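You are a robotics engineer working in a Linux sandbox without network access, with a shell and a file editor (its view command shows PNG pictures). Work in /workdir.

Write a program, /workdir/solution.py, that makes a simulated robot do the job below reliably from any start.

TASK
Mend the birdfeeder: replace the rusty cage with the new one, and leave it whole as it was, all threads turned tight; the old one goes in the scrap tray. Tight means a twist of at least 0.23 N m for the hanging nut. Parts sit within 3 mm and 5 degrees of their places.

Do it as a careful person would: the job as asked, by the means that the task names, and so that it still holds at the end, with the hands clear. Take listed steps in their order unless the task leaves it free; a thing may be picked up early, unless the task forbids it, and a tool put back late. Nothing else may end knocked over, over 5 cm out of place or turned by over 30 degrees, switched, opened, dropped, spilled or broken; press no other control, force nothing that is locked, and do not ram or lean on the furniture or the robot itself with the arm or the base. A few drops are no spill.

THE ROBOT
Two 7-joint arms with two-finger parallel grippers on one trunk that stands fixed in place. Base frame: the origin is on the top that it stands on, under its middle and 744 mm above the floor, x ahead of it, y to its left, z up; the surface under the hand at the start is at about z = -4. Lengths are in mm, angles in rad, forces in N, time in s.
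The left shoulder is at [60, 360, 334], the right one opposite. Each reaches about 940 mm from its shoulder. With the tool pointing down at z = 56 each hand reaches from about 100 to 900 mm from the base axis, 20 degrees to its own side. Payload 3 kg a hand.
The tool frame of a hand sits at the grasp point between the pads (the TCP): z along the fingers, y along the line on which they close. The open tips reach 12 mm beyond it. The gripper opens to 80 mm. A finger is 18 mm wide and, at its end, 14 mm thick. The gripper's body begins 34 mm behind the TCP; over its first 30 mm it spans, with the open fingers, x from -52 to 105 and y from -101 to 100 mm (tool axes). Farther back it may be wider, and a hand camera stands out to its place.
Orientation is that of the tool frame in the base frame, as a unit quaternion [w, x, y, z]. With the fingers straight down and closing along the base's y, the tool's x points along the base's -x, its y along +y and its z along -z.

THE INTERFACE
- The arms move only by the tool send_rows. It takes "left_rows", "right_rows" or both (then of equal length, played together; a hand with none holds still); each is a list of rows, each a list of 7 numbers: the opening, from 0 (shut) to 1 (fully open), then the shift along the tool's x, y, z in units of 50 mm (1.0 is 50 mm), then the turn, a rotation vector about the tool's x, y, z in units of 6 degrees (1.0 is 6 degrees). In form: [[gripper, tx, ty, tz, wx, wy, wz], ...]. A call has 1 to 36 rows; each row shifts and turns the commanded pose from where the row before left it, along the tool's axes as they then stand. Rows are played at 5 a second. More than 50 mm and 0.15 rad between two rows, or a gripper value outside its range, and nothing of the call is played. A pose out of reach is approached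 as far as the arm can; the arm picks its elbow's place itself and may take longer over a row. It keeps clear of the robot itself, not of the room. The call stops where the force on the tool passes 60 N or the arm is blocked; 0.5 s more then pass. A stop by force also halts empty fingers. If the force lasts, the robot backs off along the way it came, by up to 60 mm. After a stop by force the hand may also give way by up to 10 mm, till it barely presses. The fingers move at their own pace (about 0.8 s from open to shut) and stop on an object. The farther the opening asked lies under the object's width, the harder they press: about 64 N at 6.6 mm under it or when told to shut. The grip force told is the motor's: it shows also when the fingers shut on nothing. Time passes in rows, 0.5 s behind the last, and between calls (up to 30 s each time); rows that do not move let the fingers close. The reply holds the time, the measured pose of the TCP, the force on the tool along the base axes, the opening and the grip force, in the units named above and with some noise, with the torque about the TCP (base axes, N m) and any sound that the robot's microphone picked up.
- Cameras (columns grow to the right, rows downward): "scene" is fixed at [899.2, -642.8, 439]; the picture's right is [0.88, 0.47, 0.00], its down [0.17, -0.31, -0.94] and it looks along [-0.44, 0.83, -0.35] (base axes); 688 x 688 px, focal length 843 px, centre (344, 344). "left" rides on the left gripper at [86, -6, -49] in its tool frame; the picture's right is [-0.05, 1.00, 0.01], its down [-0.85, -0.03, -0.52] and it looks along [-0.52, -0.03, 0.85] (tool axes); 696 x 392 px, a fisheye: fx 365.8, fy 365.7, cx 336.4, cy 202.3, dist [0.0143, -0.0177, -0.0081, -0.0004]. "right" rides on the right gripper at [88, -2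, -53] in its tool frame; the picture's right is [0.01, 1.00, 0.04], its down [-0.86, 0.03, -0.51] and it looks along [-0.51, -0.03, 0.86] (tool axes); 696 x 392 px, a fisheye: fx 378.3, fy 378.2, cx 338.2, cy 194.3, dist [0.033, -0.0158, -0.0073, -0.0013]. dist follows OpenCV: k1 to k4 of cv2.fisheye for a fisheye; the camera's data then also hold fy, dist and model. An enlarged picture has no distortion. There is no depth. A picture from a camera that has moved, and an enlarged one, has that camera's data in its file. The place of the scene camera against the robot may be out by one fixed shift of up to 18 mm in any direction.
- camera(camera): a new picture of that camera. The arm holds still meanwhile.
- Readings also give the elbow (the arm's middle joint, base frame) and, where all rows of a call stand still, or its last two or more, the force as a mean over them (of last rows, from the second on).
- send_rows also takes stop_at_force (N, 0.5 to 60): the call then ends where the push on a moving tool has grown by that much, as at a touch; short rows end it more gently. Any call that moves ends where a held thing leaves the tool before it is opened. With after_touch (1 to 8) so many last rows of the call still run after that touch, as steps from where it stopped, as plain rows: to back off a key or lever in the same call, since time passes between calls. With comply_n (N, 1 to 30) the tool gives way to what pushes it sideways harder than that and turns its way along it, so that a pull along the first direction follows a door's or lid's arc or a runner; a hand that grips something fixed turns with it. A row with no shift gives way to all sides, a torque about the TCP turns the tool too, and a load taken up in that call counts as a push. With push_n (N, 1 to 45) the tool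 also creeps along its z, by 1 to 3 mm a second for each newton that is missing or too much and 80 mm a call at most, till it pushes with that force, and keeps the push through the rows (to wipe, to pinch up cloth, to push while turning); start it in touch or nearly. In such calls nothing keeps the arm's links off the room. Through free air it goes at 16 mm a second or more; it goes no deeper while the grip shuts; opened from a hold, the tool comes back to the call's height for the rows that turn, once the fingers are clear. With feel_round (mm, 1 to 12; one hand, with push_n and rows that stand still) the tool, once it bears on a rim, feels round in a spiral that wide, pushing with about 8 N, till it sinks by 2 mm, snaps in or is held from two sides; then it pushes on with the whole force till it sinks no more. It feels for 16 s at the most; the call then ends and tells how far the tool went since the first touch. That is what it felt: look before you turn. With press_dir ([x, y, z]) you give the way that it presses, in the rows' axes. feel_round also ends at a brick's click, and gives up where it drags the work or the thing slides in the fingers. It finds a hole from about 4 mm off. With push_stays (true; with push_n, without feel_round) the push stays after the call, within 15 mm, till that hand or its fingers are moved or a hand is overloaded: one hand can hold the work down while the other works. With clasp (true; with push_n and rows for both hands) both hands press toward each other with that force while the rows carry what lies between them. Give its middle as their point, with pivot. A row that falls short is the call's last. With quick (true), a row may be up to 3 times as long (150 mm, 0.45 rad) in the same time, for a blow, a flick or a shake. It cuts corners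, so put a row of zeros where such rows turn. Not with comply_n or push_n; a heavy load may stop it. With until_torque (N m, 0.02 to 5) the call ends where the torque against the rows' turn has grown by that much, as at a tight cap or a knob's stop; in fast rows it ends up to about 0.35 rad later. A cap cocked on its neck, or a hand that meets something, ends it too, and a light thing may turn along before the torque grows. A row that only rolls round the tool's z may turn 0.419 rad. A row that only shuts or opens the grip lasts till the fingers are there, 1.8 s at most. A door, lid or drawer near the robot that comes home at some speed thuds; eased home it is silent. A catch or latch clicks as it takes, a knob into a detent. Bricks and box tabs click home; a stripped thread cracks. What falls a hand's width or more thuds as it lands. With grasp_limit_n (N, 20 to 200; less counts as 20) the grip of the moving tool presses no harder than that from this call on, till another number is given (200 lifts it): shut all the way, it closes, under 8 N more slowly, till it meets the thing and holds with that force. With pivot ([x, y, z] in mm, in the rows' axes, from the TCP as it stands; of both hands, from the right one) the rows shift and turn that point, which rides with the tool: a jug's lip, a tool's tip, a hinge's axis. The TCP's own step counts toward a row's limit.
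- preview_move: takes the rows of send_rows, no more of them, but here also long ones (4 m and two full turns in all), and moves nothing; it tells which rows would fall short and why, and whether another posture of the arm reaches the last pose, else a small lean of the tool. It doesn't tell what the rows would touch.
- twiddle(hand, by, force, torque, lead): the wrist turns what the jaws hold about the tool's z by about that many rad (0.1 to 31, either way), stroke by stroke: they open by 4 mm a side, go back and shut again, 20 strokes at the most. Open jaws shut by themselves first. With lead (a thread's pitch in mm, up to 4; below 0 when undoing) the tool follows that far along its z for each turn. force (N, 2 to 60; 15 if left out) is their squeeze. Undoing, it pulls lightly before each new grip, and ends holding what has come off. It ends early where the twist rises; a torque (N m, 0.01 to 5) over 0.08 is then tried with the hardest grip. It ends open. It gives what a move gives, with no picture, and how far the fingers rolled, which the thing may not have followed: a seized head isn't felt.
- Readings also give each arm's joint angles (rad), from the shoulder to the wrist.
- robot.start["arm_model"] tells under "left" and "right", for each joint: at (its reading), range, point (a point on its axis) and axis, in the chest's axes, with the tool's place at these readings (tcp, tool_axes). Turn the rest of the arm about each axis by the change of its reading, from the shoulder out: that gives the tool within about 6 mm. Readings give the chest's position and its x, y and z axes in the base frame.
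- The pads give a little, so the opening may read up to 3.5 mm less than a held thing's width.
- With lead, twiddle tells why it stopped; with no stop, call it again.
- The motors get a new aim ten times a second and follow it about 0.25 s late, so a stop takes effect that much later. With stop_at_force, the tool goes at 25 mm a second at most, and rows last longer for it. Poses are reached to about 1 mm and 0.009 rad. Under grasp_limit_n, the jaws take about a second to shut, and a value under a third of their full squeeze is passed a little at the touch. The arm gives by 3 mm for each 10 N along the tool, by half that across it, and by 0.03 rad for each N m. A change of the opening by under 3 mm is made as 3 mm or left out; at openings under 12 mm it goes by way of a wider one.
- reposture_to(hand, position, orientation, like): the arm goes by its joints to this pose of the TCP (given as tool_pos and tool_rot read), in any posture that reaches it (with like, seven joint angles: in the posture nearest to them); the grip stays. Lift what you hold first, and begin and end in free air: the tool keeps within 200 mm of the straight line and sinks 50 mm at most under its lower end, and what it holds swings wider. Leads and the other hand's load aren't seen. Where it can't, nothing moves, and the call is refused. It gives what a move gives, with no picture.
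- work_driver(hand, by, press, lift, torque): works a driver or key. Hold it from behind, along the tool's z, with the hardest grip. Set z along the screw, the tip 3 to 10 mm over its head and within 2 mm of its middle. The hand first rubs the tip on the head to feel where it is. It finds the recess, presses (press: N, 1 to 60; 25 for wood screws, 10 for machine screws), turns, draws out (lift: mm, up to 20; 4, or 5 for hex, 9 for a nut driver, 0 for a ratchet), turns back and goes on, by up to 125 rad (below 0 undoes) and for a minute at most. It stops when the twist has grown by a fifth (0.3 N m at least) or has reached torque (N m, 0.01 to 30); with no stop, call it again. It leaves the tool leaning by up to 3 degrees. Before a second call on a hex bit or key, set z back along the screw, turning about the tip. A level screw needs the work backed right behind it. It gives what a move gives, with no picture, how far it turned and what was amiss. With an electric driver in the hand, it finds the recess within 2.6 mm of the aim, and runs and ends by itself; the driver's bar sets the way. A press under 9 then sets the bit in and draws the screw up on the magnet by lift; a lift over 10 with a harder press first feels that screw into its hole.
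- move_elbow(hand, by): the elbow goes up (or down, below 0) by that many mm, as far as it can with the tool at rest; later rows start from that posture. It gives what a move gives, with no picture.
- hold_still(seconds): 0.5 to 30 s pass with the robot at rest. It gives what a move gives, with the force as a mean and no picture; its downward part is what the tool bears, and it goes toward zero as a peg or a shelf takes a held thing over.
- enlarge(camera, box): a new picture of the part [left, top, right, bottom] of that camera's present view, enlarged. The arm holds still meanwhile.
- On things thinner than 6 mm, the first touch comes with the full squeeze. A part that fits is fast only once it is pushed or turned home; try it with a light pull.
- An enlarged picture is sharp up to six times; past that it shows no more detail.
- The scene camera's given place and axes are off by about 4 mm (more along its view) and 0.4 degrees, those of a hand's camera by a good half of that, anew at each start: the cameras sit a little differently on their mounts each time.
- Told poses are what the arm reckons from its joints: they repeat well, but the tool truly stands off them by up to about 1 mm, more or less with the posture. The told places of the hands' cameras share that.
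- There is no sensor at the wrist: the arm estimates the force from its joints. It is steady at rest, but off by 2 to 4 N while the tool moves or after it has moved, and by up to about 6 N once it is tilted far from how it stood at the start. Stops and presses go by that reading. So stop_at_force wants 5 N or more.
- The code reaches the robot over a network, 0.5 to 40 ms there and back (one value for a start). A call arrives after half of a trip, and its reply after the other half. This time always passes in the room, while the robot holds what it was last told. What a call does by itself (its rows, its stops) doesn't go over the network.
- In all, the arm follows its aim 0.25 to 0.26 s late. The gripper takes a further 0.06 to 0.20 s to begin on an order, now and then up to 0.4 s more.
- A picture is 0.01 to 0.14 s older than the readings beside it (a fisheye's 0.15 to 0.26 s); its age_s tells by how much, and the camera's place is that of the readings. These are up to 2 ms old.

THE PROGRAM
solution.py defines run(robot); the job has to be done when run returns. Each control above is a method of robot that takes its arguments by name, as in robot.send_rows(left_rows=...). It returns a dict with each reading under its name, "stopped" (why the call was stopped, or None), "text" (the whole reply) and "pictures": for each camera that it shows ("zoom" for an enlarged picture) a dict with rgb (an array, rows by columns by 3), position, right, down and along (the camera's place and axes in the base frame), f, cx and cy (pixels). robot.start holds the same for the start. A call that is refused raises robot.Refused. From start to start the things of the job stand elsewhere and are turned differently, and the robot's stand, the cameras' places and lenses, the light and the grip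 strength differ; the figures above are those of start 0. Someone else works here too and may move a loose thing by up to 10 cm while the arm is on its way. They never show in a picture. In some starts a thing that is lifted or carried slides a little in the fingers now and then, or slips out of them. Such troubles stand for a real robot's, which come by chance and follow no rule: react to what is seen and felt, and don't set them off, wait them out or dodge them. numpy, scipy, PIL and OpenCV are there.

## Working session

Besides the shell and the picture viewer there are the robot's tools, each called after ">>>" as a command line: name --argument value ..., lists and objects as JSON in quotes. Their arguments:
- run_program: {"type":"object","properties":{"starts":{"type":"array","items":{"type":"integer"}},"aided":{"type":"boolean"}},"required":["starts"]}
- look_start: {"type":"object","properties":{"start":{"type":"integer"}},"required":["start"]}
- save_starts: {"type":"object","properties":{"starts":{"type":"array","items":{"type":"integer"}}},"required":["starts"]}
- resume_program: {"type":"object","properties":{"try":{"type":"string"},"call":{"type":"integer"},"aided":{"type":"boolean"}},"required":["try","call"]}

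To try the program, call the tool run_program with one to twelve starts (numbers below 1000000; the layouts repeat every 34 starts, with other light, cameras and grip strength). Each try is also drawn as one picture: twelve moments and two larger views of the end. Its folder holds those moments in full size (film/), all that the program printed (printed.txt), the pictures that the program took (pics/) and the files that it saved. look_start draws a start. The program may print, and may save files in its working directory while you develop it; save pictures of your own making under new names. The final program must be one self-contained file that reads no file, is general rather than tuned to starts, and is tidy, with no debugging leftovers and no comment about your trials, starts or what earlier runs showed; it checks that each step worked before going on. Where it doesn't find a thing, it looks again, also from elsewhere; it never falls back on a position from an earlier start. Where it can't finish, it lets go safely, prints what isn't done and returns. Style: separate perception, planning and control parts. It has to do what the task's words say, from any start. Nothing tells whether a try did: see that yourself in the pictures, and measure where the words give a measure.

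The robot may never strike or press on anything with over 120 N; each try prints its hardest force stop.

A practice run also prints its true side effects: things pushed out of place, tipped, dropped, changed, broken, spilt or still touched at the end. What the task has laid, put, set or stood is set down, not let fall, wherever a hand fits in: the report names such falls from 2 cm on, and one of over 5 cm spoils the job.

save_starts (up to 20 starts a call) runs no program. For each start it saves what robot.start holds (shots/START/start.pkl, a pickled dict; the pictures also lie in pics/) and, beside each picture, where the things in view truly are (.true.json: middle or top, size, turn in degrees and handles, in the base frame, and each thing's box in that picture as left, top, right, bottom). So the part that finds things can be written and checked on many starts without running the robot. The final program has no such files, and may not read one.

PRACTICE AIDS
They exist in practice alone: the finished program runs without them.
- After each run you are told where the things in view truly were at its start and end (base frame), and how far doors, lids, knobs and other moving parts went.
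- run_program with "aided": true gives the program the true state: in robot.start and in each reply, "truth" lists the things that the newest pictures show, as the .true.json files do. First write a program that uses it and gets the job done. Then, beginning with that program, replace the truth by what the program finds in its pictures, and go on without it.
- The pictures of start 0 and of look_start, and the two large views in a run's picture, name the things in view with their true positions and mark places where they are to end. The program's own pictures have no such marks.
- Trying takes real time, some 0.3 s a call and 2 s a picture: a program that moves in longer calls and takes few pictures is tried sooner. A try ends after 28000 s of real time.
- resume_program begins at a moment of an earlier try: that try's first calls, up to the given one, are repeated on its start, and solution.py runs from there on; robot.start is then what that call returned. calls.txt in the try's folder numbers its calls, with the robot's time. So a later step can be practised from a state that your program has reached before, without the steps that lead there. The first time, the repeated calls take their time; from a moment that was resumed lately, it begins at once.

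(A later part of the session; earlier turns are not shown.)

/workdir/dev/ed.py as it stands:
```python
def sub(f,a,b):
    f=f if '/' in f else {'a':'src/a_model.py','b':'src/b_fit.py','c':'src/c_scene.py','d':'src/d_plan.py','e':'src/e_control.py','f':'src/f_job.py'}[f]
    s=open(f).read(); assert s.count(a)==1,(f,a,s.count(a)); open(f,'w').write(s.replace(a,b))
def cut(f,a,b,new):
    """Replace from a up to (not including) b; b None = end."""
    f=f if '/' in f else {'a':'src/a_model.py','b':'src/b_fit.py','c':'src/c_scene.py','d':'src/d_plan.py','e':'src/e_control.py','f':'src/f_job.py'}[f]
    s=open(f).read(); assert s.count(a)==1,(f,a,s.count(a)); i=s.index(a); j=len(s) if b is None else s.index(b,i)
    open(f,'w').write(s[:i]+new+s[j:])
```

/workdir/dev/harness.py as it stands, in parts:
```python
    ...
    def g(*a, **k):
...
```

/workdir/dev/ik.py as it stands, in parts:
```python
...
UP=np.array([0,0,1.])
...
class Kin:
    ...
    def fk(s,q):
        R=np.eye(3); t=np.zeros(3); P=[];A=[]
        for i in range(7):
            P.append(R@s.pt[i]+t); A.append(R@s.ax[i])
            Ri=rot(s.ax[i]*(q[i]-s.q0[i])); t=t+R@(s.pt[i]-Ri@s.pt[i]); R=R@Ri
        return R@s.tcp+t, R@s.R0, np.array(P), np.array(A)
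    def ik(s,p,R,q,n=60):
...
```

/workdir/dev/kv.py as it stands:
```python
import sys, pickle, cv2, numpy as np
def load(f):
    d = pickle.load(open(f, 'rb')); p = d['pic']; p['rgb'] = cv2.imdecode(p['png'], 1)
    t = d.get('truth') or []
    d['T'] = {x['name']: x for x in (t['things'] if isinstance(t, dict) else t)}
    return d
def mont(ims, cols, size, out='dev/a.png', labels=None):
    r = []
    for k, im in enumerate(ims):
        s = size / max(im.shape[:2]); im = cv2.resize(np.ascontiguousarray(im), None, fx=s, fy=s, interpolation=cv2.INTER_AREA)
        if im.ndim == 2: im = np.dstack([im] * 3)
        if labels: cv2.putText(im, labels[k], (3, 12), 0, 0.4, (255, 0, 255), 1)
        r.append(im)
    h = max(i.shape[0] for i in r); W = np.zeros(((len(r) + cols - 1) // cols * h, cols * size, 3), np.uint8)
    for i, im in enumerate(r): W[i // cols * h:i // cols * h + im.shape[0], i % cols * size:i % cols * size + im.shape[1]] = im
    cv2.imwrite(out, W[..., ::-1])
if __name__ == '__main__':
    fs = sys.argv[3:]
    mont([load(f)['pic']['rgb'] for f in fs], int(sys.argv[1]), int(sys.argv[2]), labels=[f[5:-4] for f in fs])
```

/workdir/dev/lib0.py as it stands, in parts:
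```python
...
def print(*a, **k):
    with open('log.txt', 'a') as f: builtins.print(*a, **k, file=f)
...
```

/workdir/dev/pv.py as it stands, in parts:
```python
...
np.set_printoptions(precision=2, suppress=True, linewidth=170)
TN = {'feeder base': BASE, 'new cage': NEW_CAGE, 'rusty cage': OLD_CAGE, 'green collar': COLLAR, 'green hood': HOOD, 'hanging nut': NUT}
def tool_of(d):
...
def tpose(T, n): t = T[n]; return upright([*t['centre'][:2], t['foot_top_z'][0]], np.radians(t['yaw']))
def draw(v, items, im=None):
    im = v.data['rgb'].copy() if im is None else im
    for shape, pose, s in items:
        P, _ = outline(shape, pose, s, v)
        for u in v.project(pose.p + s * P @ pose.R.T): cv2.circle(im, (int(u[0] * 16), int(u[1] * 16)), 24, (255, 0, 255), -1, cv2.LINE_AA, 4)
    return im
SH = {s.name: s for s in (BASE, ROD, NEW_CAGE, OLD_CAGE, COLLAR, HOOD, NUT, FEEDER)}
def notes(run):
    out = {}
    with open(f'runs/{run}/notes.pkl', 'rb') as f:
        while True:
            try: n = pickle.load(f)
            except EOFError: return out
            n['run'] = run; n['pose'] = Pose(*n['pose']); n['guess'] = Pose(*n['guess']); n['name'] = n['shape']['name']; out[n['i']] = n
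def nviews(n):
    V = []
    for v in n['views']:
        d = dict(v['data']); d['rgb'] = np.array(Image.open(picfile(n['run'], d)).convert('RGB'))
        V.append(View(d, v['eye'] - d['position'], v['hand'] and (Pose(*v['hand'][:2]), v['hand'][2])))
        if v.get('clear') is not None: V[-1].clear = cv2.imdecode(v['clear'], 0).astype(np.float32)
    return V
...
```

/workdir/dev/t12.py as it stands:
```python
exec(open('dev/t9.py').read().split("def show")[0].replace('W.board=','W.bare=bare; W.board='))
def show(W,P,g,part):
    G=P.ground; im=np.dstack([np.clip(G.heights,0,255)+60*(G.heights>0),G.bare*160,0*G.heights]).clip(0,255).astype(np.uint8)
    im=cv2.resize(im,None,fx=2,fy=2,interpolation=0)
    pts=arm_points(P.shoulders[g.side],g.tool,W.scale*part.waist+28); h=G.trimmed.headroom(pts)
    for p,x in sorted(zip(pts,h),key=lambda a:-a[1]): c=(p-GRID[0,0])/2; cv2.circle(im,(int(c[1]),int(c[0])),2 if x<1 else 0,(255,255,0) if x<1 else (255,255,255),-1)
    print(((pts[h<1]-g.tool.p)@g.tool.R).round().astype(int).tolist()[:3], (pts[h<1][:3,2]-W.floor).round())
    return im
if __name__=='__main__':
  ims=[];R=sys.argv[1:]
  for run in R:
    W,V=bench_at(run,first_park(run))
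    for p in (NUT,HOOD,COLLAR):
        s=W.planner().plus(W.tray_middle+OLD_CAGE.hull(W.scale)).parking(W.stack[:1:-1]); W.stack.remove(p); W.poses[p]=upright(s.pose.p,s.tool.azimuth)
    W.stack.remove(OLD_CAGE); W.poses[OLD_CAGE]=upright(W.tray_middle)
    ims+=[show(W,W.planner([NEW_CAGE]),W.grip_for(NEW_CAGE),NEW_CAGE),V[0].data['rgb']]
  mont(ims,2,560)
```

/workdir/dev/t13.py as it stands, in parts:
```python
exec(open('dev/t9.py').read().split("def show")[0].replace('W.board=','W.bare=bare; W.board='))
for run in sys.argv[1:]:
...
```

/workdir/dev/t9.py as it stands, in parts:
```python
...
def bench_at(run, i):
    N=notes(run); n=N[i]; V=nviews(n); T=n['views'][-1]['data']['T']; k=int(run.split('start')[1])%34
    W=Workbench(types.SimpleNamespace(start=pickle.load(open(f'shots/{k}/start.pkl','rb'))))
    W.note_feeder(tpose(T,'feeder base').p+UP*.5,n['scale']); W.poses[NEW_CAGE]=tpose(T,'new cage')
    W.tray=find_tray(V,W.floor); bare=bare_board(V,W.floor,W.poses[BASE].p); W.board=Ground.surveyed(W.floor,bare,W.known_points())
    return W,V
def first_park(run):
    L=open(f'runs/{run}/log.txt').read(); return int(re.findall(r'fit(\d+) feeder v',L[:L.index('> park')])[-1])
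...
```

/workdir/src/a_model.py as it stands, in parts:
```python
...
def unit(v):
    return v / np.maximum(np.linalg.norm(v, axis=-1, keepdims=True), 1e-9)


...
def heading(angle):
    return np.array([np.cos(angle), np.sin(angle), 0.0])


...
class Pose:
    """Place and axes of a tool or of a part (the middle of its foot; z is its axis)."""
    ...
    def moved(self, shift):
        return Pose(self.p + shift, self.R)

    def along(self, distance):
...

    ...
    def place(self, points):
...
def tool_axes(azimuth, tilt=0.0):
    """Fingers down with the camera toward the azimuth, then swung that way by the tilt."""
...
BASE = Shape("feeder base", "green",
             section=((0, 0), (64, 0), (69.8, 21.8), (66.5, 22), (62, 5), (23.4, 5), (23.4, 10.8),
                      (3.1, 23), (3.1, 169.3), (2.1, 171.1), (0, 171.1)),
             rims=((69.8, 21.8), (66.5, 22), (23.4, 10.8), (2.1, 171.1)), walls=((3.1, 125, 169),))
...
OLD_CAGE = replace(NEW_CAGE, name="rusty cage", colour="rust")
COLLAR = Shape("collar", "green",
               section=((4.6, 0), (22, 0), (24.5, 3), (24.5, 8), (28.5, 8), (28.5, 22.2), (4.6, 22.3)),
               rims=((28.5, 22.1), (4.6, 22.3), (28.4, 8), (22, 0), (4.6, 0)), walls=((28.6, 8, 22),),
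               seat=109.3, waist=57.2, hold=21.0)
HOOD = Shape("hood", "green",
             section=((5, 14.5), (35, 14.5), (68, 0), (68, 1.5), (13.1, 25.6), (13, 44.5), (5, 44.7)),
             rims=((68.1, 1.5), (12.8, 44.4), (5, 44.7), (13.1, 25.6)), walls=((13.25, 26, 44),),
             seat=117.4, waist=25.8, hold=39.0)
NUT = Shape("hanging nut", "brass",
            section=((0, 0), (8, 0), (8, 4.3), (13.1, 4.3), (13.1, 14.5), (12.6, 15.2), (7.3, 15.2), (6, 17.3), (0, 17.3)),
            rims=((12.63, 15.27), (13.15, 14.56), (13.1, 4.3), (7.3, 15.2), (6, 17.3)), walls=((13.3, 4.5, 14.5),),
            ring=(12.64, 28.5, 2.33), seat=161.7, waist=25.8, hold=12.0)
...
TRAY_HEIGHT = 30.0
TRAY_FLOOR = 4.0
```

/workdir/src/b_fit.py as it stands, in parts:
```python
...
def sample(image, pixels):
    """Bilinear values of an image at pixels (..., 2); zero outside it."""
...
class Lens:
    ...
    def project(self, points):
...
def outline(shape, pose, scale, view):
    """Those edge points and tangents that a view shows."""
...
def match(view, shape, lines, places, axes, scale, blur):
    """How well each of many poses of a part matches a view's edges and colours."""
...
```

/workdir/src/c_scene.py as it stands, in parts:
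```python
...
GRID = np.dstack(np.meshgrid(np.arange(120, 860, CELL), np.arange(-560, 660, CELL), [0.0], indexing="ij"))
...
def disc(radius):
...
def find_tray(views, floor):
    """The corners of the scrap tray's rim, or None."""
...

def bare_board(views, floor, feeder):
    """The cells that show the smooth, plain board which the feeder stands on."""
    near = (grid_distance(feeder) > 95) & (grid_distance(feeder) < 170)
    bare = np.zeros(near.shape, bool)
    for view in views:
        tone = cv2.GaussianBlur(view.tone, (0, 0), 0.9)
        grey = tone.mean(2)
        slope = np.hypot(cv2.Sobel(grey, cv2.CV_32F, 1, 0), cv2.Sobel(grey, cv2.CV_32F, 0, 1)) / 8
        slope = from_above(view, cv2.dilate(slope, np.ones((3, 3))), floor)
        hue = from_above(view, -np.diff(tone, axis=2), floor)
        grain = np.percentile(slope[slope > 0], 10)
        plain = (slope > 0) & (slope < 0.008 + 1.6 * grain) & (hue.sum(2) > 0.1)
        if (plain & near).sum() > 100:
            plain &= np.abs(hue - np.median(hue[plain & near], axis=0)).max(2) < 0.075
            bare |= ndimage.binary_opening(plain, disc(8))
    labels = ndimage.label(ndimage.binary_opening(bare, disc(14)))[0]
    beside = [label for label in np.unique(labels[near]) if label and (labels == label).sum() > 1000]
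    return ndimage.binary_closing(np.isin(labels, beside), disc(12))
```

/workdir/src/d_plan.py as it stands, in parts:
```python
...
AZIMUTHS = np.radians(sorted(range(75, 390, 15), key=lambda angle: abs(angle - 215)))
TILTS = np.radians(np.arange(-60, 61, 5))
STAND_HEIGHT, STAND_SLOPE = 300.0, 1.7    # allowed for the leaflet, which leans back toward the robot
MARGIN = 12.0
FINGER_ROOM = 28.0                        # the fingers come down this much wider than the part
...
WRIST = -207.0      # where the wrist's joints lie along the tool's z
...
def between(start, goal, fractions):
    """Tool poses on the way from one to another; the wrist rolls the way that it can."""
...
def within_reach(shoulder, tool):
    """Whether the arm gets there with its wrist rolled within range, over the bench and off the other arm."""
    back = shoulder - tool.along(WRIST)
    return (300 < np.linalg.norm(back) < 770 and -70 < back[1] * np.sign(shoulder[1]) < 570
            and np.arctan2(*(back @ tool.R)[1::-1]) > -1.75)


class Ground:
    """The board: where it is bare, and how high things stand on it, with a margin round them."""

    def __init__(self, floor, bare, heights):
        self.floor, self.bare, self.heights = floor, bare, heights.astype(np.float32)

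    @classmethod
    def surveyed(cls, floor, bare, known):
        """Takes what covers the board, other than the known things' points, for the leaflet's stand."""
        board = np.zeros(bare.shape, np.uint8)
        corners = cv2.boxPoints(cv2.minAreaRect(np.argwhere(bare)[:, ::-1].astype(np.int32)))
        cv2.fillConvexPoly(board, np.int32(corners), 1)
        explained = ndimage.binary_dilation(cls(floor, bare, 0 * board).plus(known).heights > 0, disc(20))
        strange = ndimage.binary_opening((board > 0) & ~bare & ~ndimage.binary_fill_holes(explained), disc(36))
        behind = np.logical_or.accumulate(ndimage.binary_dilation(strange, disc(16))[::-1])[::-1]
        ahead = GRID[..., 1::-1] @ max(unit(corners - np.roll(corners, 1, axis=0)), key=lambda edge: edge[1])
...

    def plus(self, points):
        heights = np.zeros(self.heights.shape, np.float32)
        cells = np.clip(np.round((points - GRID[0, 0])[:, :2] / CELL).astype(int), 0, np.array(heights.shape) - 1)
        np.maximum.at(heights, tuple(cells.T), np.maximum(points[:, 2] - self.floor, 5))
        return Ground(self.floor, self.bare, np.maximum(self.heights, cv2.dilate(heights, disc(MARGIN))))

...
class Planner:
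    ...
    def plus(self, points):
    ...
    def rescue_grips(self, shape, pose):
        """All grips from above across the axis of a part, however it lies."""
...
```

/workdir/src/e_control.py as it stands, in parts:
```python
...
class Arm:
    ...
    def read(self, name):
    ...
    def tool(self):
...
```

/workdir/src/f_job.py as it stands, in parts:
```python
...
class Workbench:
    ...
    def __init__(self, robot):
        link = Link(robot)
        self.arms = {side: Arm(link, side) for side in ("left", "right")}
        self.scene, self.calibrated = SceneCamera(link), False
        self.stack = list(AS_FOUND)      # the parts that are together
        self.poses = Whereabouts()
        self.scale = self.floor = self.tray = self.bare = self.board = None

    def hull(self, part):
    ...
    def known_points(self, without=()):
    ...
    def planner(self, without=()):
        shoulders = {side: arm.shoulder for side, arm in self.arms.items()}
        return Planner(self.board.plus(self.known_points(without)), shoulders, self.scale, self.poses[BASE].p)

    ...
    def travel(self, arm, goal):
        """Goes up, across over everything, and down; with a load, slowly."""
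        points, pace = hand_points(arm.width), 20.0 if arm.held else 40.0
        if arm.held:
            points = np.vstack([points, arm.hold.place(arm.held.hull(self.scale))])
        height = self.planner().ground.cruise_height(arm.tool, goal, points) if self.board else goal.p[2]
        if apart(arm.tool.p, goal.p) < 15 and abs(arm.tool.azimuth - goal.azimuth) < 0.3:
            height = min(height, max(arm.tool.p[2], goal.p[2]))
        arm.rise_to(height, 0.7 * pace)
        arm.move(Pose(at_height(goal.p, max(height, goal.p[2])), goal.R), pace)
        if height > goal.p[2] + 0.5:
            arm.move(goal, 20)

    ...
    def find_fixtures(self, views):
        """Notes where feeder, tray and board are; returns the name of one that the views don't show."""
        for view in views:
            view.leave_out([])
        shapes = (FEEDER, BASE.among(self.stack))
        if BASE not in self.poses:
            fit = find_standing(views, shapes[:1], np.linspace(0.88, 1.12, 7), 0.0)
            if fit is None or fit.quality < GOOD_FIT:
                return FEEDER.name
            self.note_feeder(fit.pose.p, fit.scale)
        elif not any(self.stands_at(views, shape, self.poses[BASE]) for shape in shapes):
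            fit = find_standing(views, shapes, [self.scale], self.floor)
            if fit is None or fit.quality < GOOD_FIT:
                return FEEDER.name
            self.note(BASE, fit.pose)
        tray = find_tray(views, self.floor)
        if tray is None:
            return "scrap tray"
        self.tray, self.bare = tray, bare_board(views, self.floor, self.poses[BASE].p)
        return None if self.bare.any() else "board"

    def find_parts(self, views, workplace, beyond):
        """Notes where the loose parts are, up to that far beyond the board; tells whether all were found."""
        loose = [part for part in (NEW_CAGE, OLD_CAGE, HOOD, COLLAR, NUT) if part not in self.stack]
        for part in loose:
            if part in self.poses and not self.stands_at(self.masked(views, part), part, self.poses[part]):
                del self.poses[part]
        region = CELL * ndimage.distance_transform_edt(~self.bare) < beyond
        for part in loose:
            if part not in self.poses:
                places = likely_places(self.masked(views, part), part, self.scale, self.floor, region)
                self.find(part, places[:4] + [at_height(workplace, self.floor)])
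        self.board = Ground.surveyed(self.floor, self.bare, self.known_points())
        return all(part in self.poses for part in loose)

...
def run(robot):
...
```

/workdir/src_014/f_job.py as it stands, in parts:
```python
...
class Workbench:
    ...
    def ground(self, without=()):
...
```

```bash
cd /workdir && python3 - <<'EOF'
exec(open('dev/ed.py').read())
cut('d','    back = shoulder - tool.along(WRIST)','class Ground','''    back, outward = shoulder - tool.along(WRIST), np.sign(shoulder[1])
    roll = np.arctan2(*(back @ tool.R)[1::-1])
    return 300 < np.linalg.norm(back) < 770 and -70 < outward * back[1] < 570 and outward * roll < 1.75


''')
EOF
cat > dev/t15.py <<'EOF'
exec(open('dev/pv.py').read())
import ik
st=pickle.load(open('shots/1/start.pkl','rb')); rng=np.random.default_rng(0)
side='right'; K=ik.Kin(st['arm_model'][side],np.array(st['chest position'])); S=K.pt[0]; bad=[];n=0
while n<250:
    p=np.array([rng.uniform(330,720),rng.uniform(-330,300),rng.uniform(20,100)]); az=rng.choice(AZIMUTHS); t=np.radians(rng.uniform(-50,60)); tool=Pose(p,tool_axes(az,t))
    if not within_reach(S,tool): continue
    n+=1; q=K.q0; ok=True
    for P in between(Pose(K.tcp,K.R0),tool.moved(200*UP),np.linspace(.1,1,10))+[tool.moved(100*UP),tool]:
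        q,o=K.ik(P.p,P.R,q,10); ok=ok and (o or P.p[0]!=p[0])
    J=K.fk(q)[2]; w=unit(J[4]-S); e=J[3]-S; e=unit(e-(e@w)*w); u=unit(UP-w[2]*w); sw=np.degrees(np.arccos(e@u))
    b=S-tool.along(WRIST)
    if not ok or sw>40: bad.append(f"{p.round()} az{np.degrees(az):.0f} t{np.degrees(t):.0f} {ok} sw{sw:.0f} d{np.linalg.norm(b):.0f} roll{np.degrees(np.arctan2(*(b@tool.R)[1::-1])):.0f} zb{unit(b)@tool.R[:,2]:.2f} ez{J[3,2]:.0f} lim{np.nonzero(np.minimum(q-K.rng[:,0],K.rng[:,1]-q)<.1)[0]+1}")
print(len(bad)); print('\n'.join(bad[:16]))
EOF
python3 dev/t15.py
```

```text
8
[550. -25.  92.] az180 t-41 False sw14 d496 roll-57 zb-0.60 ez570 lim[7]
[ 479. -177.   44.] az375 t56 False sw1 d337 roll101 zb-0.98 ez598 lim[5]
[ 572. -208.   75.] az135 t-42 False sw4 d495 roll-88 zb-0.31 ez586 lim[7]
[398. -85.  74.] az225 t-35 False sw19 d331 roll12 zb-0.77 ez575 lim[6]
[ 645. -121.   65.] az210 t-44 False sw26 d505 roll18 zb-0.83 ez496 lim[6]
[376. -93.  61.] az150 t-13 False sw11 d407 roll-79 zb-0.22 ez613 lim[7]
[615.  22.  22.] az180 t-49 False sw28 d579 roll-71 zb-0.72 ez473 lim[7]
[ 457. -290.   80.] az135 t-19 False sw12 d373 roll-68 zb-0.29 ez624 lim[7]
```

```bash
cd /workdir && python3 - <<'EOF'
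exec(open('dev/ed.py').read())
cut('d','    roll = np.arctan2(*(back @ tool.R)[1::-1])','class Ground','''    x, y, z = unit(back) @ tool.R
    return (300 < np.linalg.norm(back) < 770 and -70 < outward * back[1] < 570
            and z > -0.7 and np.arctan2(outward * y, x) < 1.15 + 0.85 * tool.R[2, 0])


''')
sub('d','with its wrist rolled within range,','within its wrist\'s range,')
EOF
cat > dev/t16.py <<'EOF'
exec(open('dev/t12.py').read().split("if __name__")[0])
def state(run,i,off):
    """bench at fit i (a tumbled part); off = parts taken off"""
    N=notes(run); j=max(k for k in N if k<i and N[k]['name'].startswith('feeder') and len(N[k]['views'])>1); W,V=bench_at(run,j); T=V[-1].data['T']
    for p in off:
        if p in W.stack: W.stack.remove(p)
        W.poses[p]=tpose(T,[n for n in TN if TN[n] is p][0])
    part=SH[N[i]['name']]; W.poses[part]=N[i]['pose']
    return W,part,N[i]
CASES=[('015_start0',46,[NUT]),('015_start4',54,[NUT]),('015_start9',43,[NUT]),('015_start6',84,[NUT,HOOD,COLLAR,OLD_CAGE]),('015_start8',87,[NUT,HOOD,COLLAR,OLD_CAGE])]
if __name__=='__main__':
  ims=[]
  for c in CASES:
    W,part,n=state(*c); P=W.planner([part]); G=list(P.rescue_grips(part,W.poses[part])); R=[g for g in G if g.reachable]
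    print(c[0],len(G),len(R),'low',(W.hull(part)[:,2].min()-W.floor).round(1),end=' '); g=min(R,key=lambda g:g.touching); print(g.touching,end=' ')
    v=nviews(n)[0]; ims+=[show(W,P,g,part),draw(v,[(part,n['pose'],n['scale'])])]
  mont(ims,4,300)
EOF
python3 dev/t16.py
```

```text
015_start0 100 56 low -6.2 15 [[-9, 28, 12], [0, 28, 12], [9, 28, 12]] [-3. -1.  1.]
015_start4 364 188 low -1.9 1 [[9, 41, 12]] [0.]
015_start9 200 113 low -2.5 38 [[-9, -26, 3], [-9, -26, 12], [0, -26, 3]] [ 9.  5. 17.]
015_start6 130 77 low 2.3 123 [[9, 40, 12], [-9, -40, -6], [-9, -40, 3]] [23. 48. 41.]
015_start8 156 57 low 1.6 230 [[-9, 40, -6], [-9, 40, 3], [-9, 40, 12]] [35. 27. 19.]
```

View /workdir/dev/a.png

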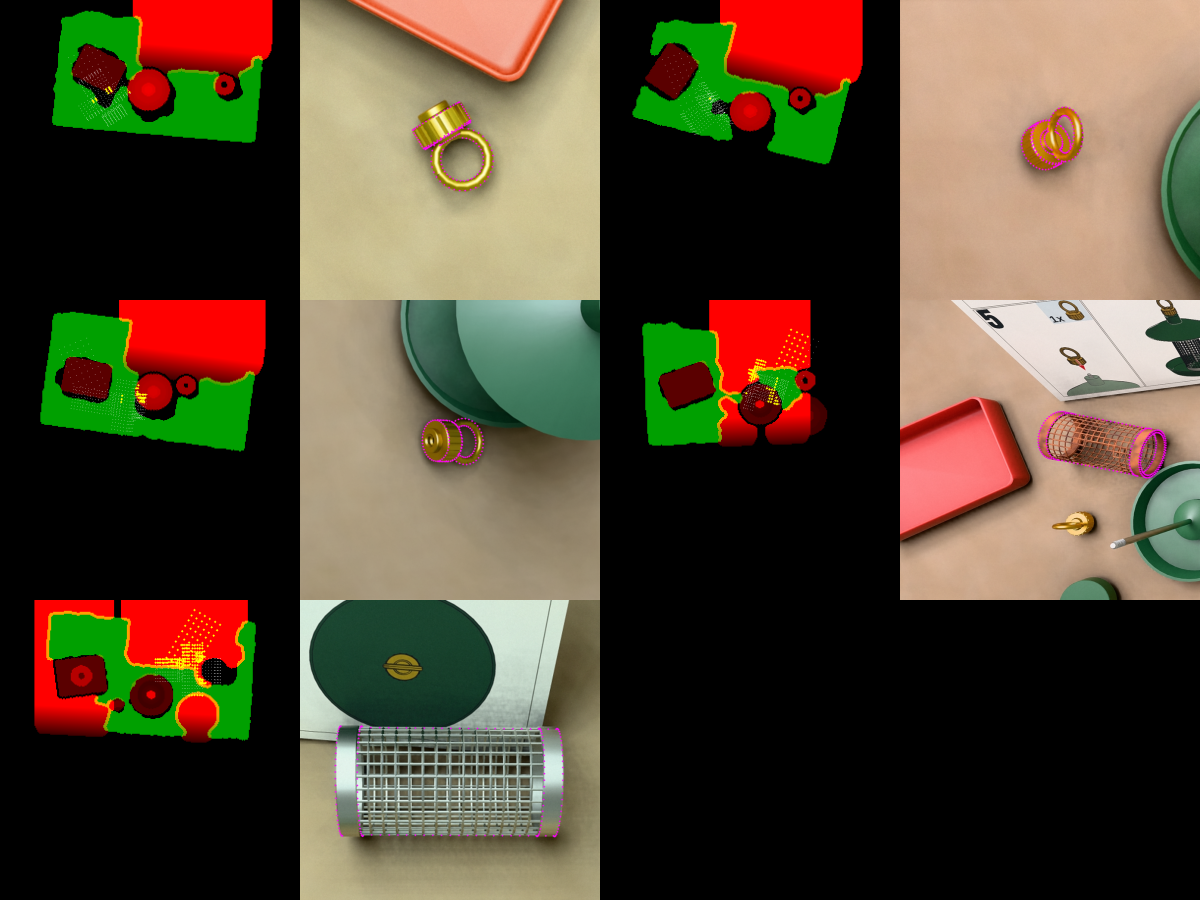

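```bash
cd /workdir && cat > dev/t17.py <<'EOF'
exec(open('dev/t12.py').read().split("if __name__")[0])
from multiprocessing import Pool
def surveys(run):
    N=notes(run); seen=set()
    for i,n in N.items():
        if n['name'].startswith('feeder') and len(n['views'])==2 and i>20 and n['views'][0]['data']['call'] not in seen:
            seen.add(n['views'][0]['data']['call']); yield i,n
def one(run):
    out=[];ims=[]
    for i,n in surveys(run):
        V=nviews(n); T=V[-1].data['T']; s=n['scale']; base=tpose(T,'feeder base').p; floor=base[2]+.5
        if any(T[k]['tilt']>5 for k in TN if k in T): continue
        tray=find_tray(V,floor); pts=[tpose(T,k).place(p.hull(s)) for k,p in TN.items() if k in T]
        if tray is None: out.append('notray'); continue
        pts+=[np.linspace(a,b,14) for a,b in zip(np.linspace(*tray[:2],14),np.linspace(*tray[:1:-1],14))]
        bare=bare_board(V,floor,base); G=Ground.surveyed(floor,bare,np.vstack(pts))
        L=T['bird feeder leaflet']; a=np.radians(L['yaw']); w,d,h=L['size']; u=(GRID-L['centre'])@heading(a); v=(GRID-L['centre'])@heading(a-np.pi/2)
        true=np.where((abs(u)<w/2)&(abs(v)<d/2),(d/2-v)/d*h,0); over=(G.heights>30)&((abs(u)>w/2+130)|(v>d/2+30)); front=(abs(u)<w/2-30)&(abs(v-d/2+70)<10)
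        out.append(f"{bare.sum()//1000}k o{over.sum()} u{(true-G.heights>25).sum()} f{np.median((G.heights-true)[front]):.0f}".replace(' o0','').replace(' u0',''))
        if over.sum()>300 or (true-G.heights>25).sum()>100:
            G=G.plus(np.vstack(pts)); ims=[np.dstack([np.clip(G.heights,0,255)+60*(G.heights>0),G.bare*160,0*G.heights]).clip(0,255).astype(np.uint8),V[0].data['rgb'],V[1].data['rgb']]
    return run[9:]+': '+' | '.join(out[:9]),ims
if __name__=='__main__':
    R=Pool(6).map(one,sys.argv[1:]); print('\n'.join(r[0] for r in R)); ims=sum((r[1] for r in R),[])
    if ims: mont(ims[:12],3,400)
EOF
nproc; python3 dev/t17.py 015_start{1,2,3,5,6,7,8,17} 014_start{9,11,13,14,15,16}
```

```text
2
1: 13k f84 | 13k f84 | 12k f85 | 11k f83 | 10k f84 | 11k f83 | 11k f85 | 12k f84 | 12k f87
2: 11k f82 | 11k f84 | 11k f82 | 11k f82 | 10k f82 | 10k f85 | 10k f85 | 11k f84 | 11k f84
3: 12k f85 | 12k f84 | 9k u534 f81 | 9k u528 f82 | 8k u568 f84 | 9k u534 f81 | 12k f84 | 12k f87 | 12k f84
5: 12k f89 | 12k f89 | 12k f82 | 11k o36 f109 | 11k f82 | 7k o32 u2091 f-84 | 12k o29 f109 | 12k f82 | 12k f82
6: 14k f87 | 13k f90 | 10k u438 f89 | 9k u438 f87
7: 13k f86 | 13k f84 | 12k f83 | 11k f80 | 11k f84 | 12k f81 | 12k f84 | 12k f84 | 13k f82
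8: 14k f81 | 14k f81 | 9k u1140 f83 | 7k o4228 u1104 f200 | 9k u1098 f83
17: 14k o43 f88 | 14k o43 f89 | 13k o43 f86 | 12k o43 f87 | 13k o43 f89 | 14k o43 f89 | 14k o43 f86 | 14k o43 f87 | 15k o43 f89
9: 13k o3 f91 | 13k f81 | 13k f81 | 13k f77 | 9k u1507 f77 | 9k u1550 f79 | 13k f82 | 13k f85 | 14k f83
11: 14k f82 | 14k f84 | 14k f83 | 9k u1098 f82 | 9k u1219 f81 | 9k u1180 f82 | 14k f84 | 14k f83 | 15k f81
13: 14k f88 | 14k f81 | 14k f88 | 14k f88 | 13k f83 | 13k f95 | 14k f88 | 14k f88 | 14k f87
14: 13k f83 | 13k f95 | 13k f86 | 12k f90 | 12k f81 | 12k f81 | 12k f83 | 12k f81 | 13k f86
15: 13k o2864 f204 | 13k o1029 f204 | 13k o56 f79 | 13k o59 f80 | 13k o57 f78 | 13k o59 f81 | 13k o59 f79 | 13k o657 f204 | 13k o720 f204
16: 13k f81 | 13k f84 | 13k f84 | 12k f81 | 11k o5712 f204 | 11k f85 | 12k f82 | 13k f82 | 13k f85
```

View /workdir/dev/a.png

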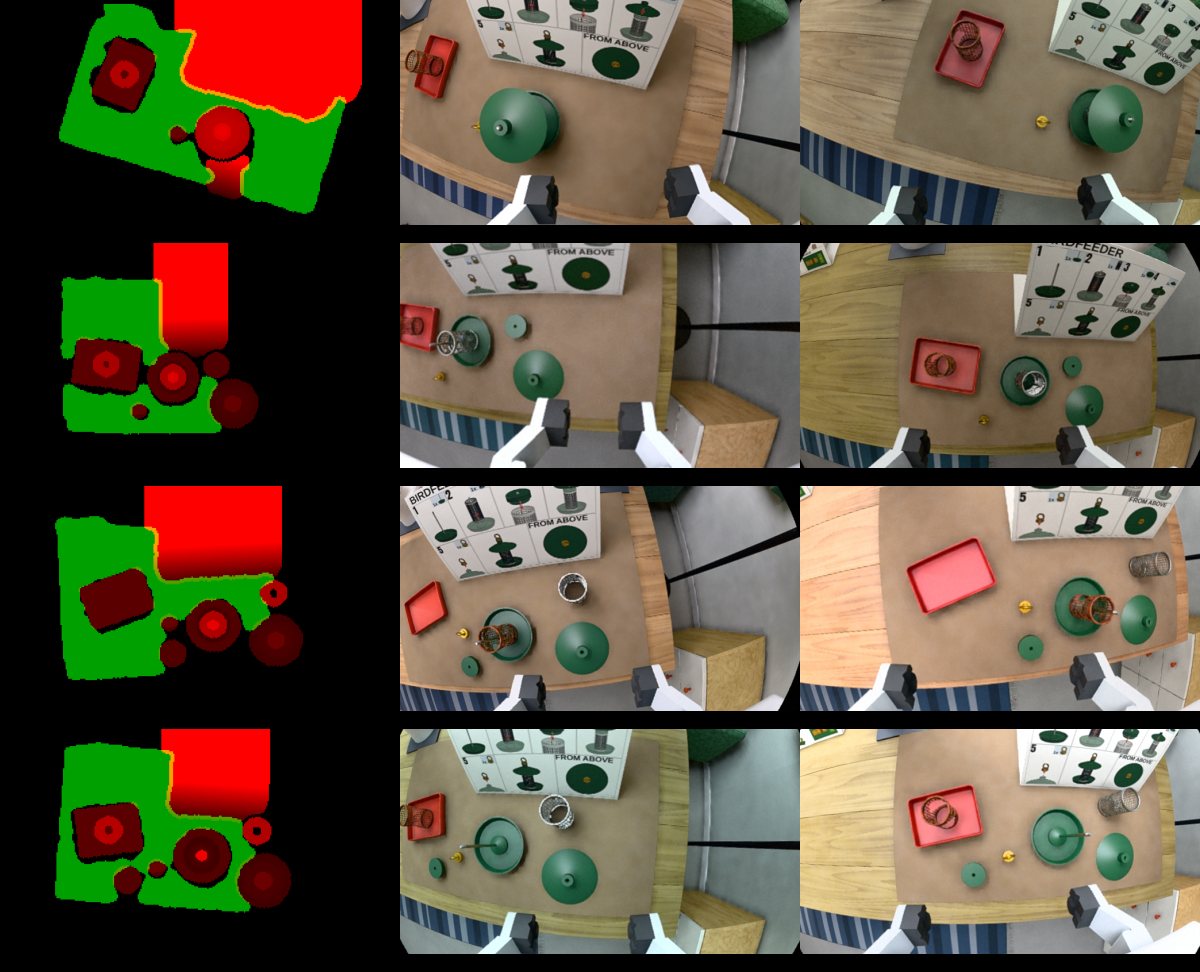

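```bash
cd /workdir && python3 - <<'EOF'
exec(open('dev/ed.py').read())
sub('c','''def bare_board(views, floor, feeder):
    """The cells that show the smooth, plain board which the feeder stands on."""''','''def bare_board(views, floor, feeder, board):
    """The cells that show the smooth, plain board which the feeder stands on; `board` are those known before."""''')
cut('c','    beside = [label for label',None,'''    patches = [labels == label for label in np.unique(labels[near | board]) if label]
    patches = [patch for patch in patches if patch.sum() > 1000 or board[patch].mean() > 0.8]
    return ndimage.binary_closing(sum(patches, 0 * labels), disc(12))


def find_stand(board, accounted):
    """The heights of the leaflet's stand: the largest patch of the board that is not accounted for.

    It stands along the board's edge and leans back toward the robot.
    """
    corners = cv2.boxPoints(cv2.minAreaRect(np.argwhere(board)[:, ::-1].astype(np.int32)))
    covered = cv2.fillConvexPoly(np.zeros(board.shape, np.uint8), np.int32(corners), 1) > accounted
    labels, count = ndimage.label(ndimage.binary_opening(covered, disc(44)))
    if not count:
        return np.zeros(board.shape)
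    stand = labels == 1 + np.bincount(labels.flat)[1:].argmax()
    edges = unit(corners - np.roll(corners, 1, axis=0))[:, ::-1]
    ahead, aside = (GRID[..., :2] @ edges[edges[:, axis].argmax()] for axis in (0, 1))
    strips = aside // 20
    front = np.median(ndimage.maximum(ahead[stand], strips[stand], np.unique(strips[stand])))
    foot = aside[stand & (ahead > front - 80)]
    beside = (aside < foot.min() - 12) | (aside > foot.max() + 12)
    return np.clip(STAND_SLOPE * (front + 6 - ahead), 0, STAND_HEIGHT) * ~beside
''')
sub('d','STAND_HEIGHT, STAND_SLOPE = 300.0, 1.7    # allowed for the leaflet, which leans back toward the robot\n','')
sub('a','TRAY_FLOOR = 4.0\n','TRAY_FLOOR = 4.0\nSTAND_HEIGHT = 290.0\nSTAND_SLOPE = 1.5\n')
cut('d','    @classmethod\n    def surveyed','    def plus(self, points):\n        heights','')
sub('f','self.scale = self.floor = self.tray = self.bare = self.board = None','self.board = np.zeros(GRID.shape[:2], bool)\n        self.scale = self.floor = self.tray = self.bare = self.ground = None')
sub('f','Planner(self.board.plus(','Planner(self.ground.plus(')
sub('f','points) if self.board else goal.p[2]','points) if self.ground else goal.p[2]')
sub('f','''bare_board(views, self.floor, self.poses[BASE].p)
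''','''bare_board(views, self.floor, self.poses[BASE].p, self.board)
        self.board |= self.bare
''')
sub('f','distance_transform_edt(~self.bare) < beyond','distance_transform_edt(~self.board) < beyond')
sub('f','''        self.board = Ground.surveyed(self.floor, self.bare, self.known_points())
''','''        things = Ground(self.floor, self.bare, 0 * self.bare).plus(self.known_points()).heights > 0
        self.ground = Ground(self.floor, self.bare, find_stand(self.board, self.bare | things))
''')
t='dev/t17.py'
sub(t,"out=[];ims=[]","out=[];ims=[];board=np.zeros(GRID.shape[:2],bool)")
sub(t,"and i>20 and","and")
sub(t,"bare=bare_board(V,floor,base); G=Ground.surveyed(floor,bare,np.vstack(pts))","bare=bare_board(V,floor,base,board); board|=bare; G=Ground(floor,bare,find_stand(board,bare|(Ground(floor,bare,0*bare).plus(np.vstack(pts)).heights>0)))")
sub(t,"w/2+130","w/2+60")
sub(t,"s=n['scale'];","s=T['feeder base']['size'][2]/171.1;")
sub('dev/t9.py',"bare=bare_board(V,W.floor,W.poses[BASE].p); W.board=Ground.surveyed(W.floor,bare,W.known_points())","V0=nviews(N[first_park(run)]); b0=bare_board(V0,W.floor,W.poses[BASE].p,W.board); W.bare=bare_board(V,W.floor,W.poses[BASE].p,b0); W.board=b0|W.bare\n    W.ground=Ground(W.floor,W.bare,find_stand(W.board,W.board|(Ground(W.floor,W.bare,0*b0).plus(W.known_points()).heights>0)))")
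import re
for k in (11,12,13,14):
    f=f'dev/t{k}.py'; s=open(f).read(); open(f,'w').write(s.replace(".replace('W.board=','W.bare=bare; W.board=')",""))
EOF
python3 dev/t17.py 015_start{1,2,3,5,6,7,8,17} 014_start{9,10,11,12,13,14,15,16} 013_start{0,4} | sed 's/1.k //g'
```

```text
1: o585 f41 | o579 f41 | o589 f40 | o596 f41 | o653 f40 | o649 f39 | o653 f42 | o654 f40 | o654 f41
2: o896 f47 | o946 f43 | o943 f42 | o885 f40 | o944 f43 | o941 f41 | o941 f41 | o944 f43 | o941 f41
3: o235 f39 | o184 f43 | o231 f43 | o268 f40 | o204 f43 | o914 f41 | o204 f38 | o204 f42 | o296 f40
5: f34 | f34 | f34 | f34 | f34 | f34 | f34 | f34 | f34
6: o566 f48 | f43 | f43 | f43 | f43 | f43
7: o733 f33 | o807 f35 | o804 f35 | o806 f36 | o803 f35 | o808 f38 | o811 f36 | o814 f36 | o811 f38
8: f42 | o6 f41 | o9 f40 | o8 f40 | o6 f39 | o9 f39 | o7 f41
17: o696 f42 | o752 f39 | o754 f41 | o751 f40 | o754 f41 | o751 f41 | o749 f41 | o750 f41 | o751 f41
9: o99 f45 | o822 f45 | o159 f40 | o953 f37 | o170 f39 | o253 f41 | o876 f40 | o956 f38 | o960 f40
10: o1200 f40 | o963 f34 | o1080 f36 | o1075 f34 | o1078 f35 | o1078 f35 | o897 f35 | o1077 f35 | o1081 f36
11: f42 | f44 | f43 | f41 | f41 | f42 | f39 | f38 | f38
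12: o687 f41 | o693 f39 | o731 f38
13: o52 f39 | o52 f39 | f39 | o52 f39 | o52 f39 | f39 | o52 f39 | f39 | f39
14: o901 f43 | o811 f42 | o876 f42 | o836 f44 | o836 f44 | o876 f42 | o876 f42 | o811 f42 | o876 f42
15: o1300 f39 | o1288 f40 | o1203 f37 | o1297 f38 | o1282 f38 | o1276 f35 | o1353 f35 | o1366 f34 | o1297 f38
16: o1021 f36 | o1121 f38 | o1157 f40 | o992 f39 | o1055 f38 | o993 f40 | o1055 f38 | o1119 f36 | o992 f39
0: o288 f46 | o207 f44 | o244 f45 | o661 f45 | o659 f44 | o438 f45 | o732 f43 | o950 f41 | o952 f42
4: o88 f38 | o337 f30 | o200 f32 | o190 f37 | o166 f36 | o494 f33 | o298 f32 | o585 f34 | o808 f33
```

```bash
cd /workdir && cat > dev/t18.py <<'EOF'
exec(open('dev/pv.py').read())
import re
rows=[];ims=[];L=[]
for run in sys.argv[1:]:
    N=notes(run); seen=set()
    for i,n in N.items():
        if n['spread'] is not None or n['q']<.45: continue
        sh=SH[n['name']]; t=n['views'][0]['data']['T'][[k for k in TN if TN[k] is sh][0]]
        e=np.linalg.norm(n['pose'].along(n['scale']*sh.height/2)-t['centre']); key=(n['name'],round(e/8),round(n['q'],1))
        if key in seen or e<12 and n['q']>.8: continue
        seen.add(key); v=nviews(n)[0]; lines=outline(sh,n['pose'],n['scale'],v)
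        eq=match(v,replace(sh,colour=None),lines,n['pose'].p[None],n['pose'].R,n['scale'],.25)[0]
        ext=sample(v.clear,v.project(n['pose'].place(n['scale']*lines[0]))).sum()
        rows.append((e>12,f"{run[9:]}#{i} {n['name'][:4]} e{e:.0f} q{n['q']:.2f} E{eq:.2f} n{ext:.0f}"))
        if e>12 and n['q']>.545: ims.append(draw(v,[(sh,n['pose'],n['scale'])])); L.append(rows[-1][1])
for b in (0,1): print(' | '.join(r for f,r in rows if f==b),'\n')
mont(ims[:12],6,200,labels=L)
EOF
python3 dev/t18.py 015_start{0,1,2,3,4,6,8,10}
```

```text
0#8 new  e6 q0.74 E0.50 n296 | 0#9 new  e10 q0.79 E0.44 n248 | 0#22 new  e3 q0.74 E0.50 n295 | 1#46 hang e4 q0.77 E0.49 n206 | 2#86 rust e5 q0.69 E0.46 n273 | 2#87 rust e4 q0.77 E0.51 n260 | 2#160 hang e2 q0.73 E0.46 n182 | 2#170 hang e7 q0.61 E0.43 n187 | 2#171 hang e6 q0.79 E0.43 n162 | 3#219 hang e2 q0.66 E0.50 n203 | 4#44 hang e8 q0.65 E0.42 n163 | 6#46 hang e2 q0.70 E0.50 n197 | 6#84 rust e4 q0.73 E0.43 n258 | 6#85 rust e7 q0.72 E0.52 n94 | 6#98 rust e10 q0.58 E0.29 n238 | 8#87 new  e4 q0.71 E0.38 n160 | 8#88 new  e5 q0.77 E0.41 n261 | 8#96 new  e5 q0.75 E0.41 n261 | 10#8 new  e4 q0.73 E0.48 n293 | 10#9 new  e6 q0.80 E0.44 n259 | 10#53 hang e10 q0.55 E0.27 n210 

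3#83 rust e323 q0.45 E0.34 n239 | 3#84 rust e366 q0.48 E0.35 n239 | 3#87 rust e288 q0.47 E0.42 n143 | 3#98 rust e334 q0.51 E0.38 n237 | 3#99 rust e93 q0.68 E0.30 n295 | 3#100 rust e305 q0.45 E0.42 n237 | 3#101 rust e330 q0.53 E0.38 n240 | 3#110 rust e375 q0.47 E0.34 n237 | 3#112 rust e353 q0.48 E0.33 n237 | 3#114 rust e312 q0.46 E0.33 n186 | 3#115 rust e76 q0.62 E0.24 n269 | 3#126 rust e357 q0.47 E0.31 n239 | 3#129 rust e52 q0.67 E0.32 n260 | 3#143 rust e21 q0.69 E0.34 n261 | 6#83 rust e13 q0.56 E0.27 n238 | 6#88 rust e124 q0.61 E0.51 n239 | 6#101 rust e107 q0.50 E0.43 n240 | 6#130 rust e68 q0.50 E0.42 n237 | 6#131 rust e45 q0.60 E0.41 n237 | 6#142 rust e18 q0.53 E0.25 n239 | 6#160 rust e124 q0.61 E0.52 n237 | 8#102 new  e465 q0.54 E0.24 n186 | 8#112 new  e113 q0.49 E0.35 n237 | 8#149 new  e372 q0.81 E0.77 n43 | 10#44 hang e13 q0.57 E0.32 n202 
```

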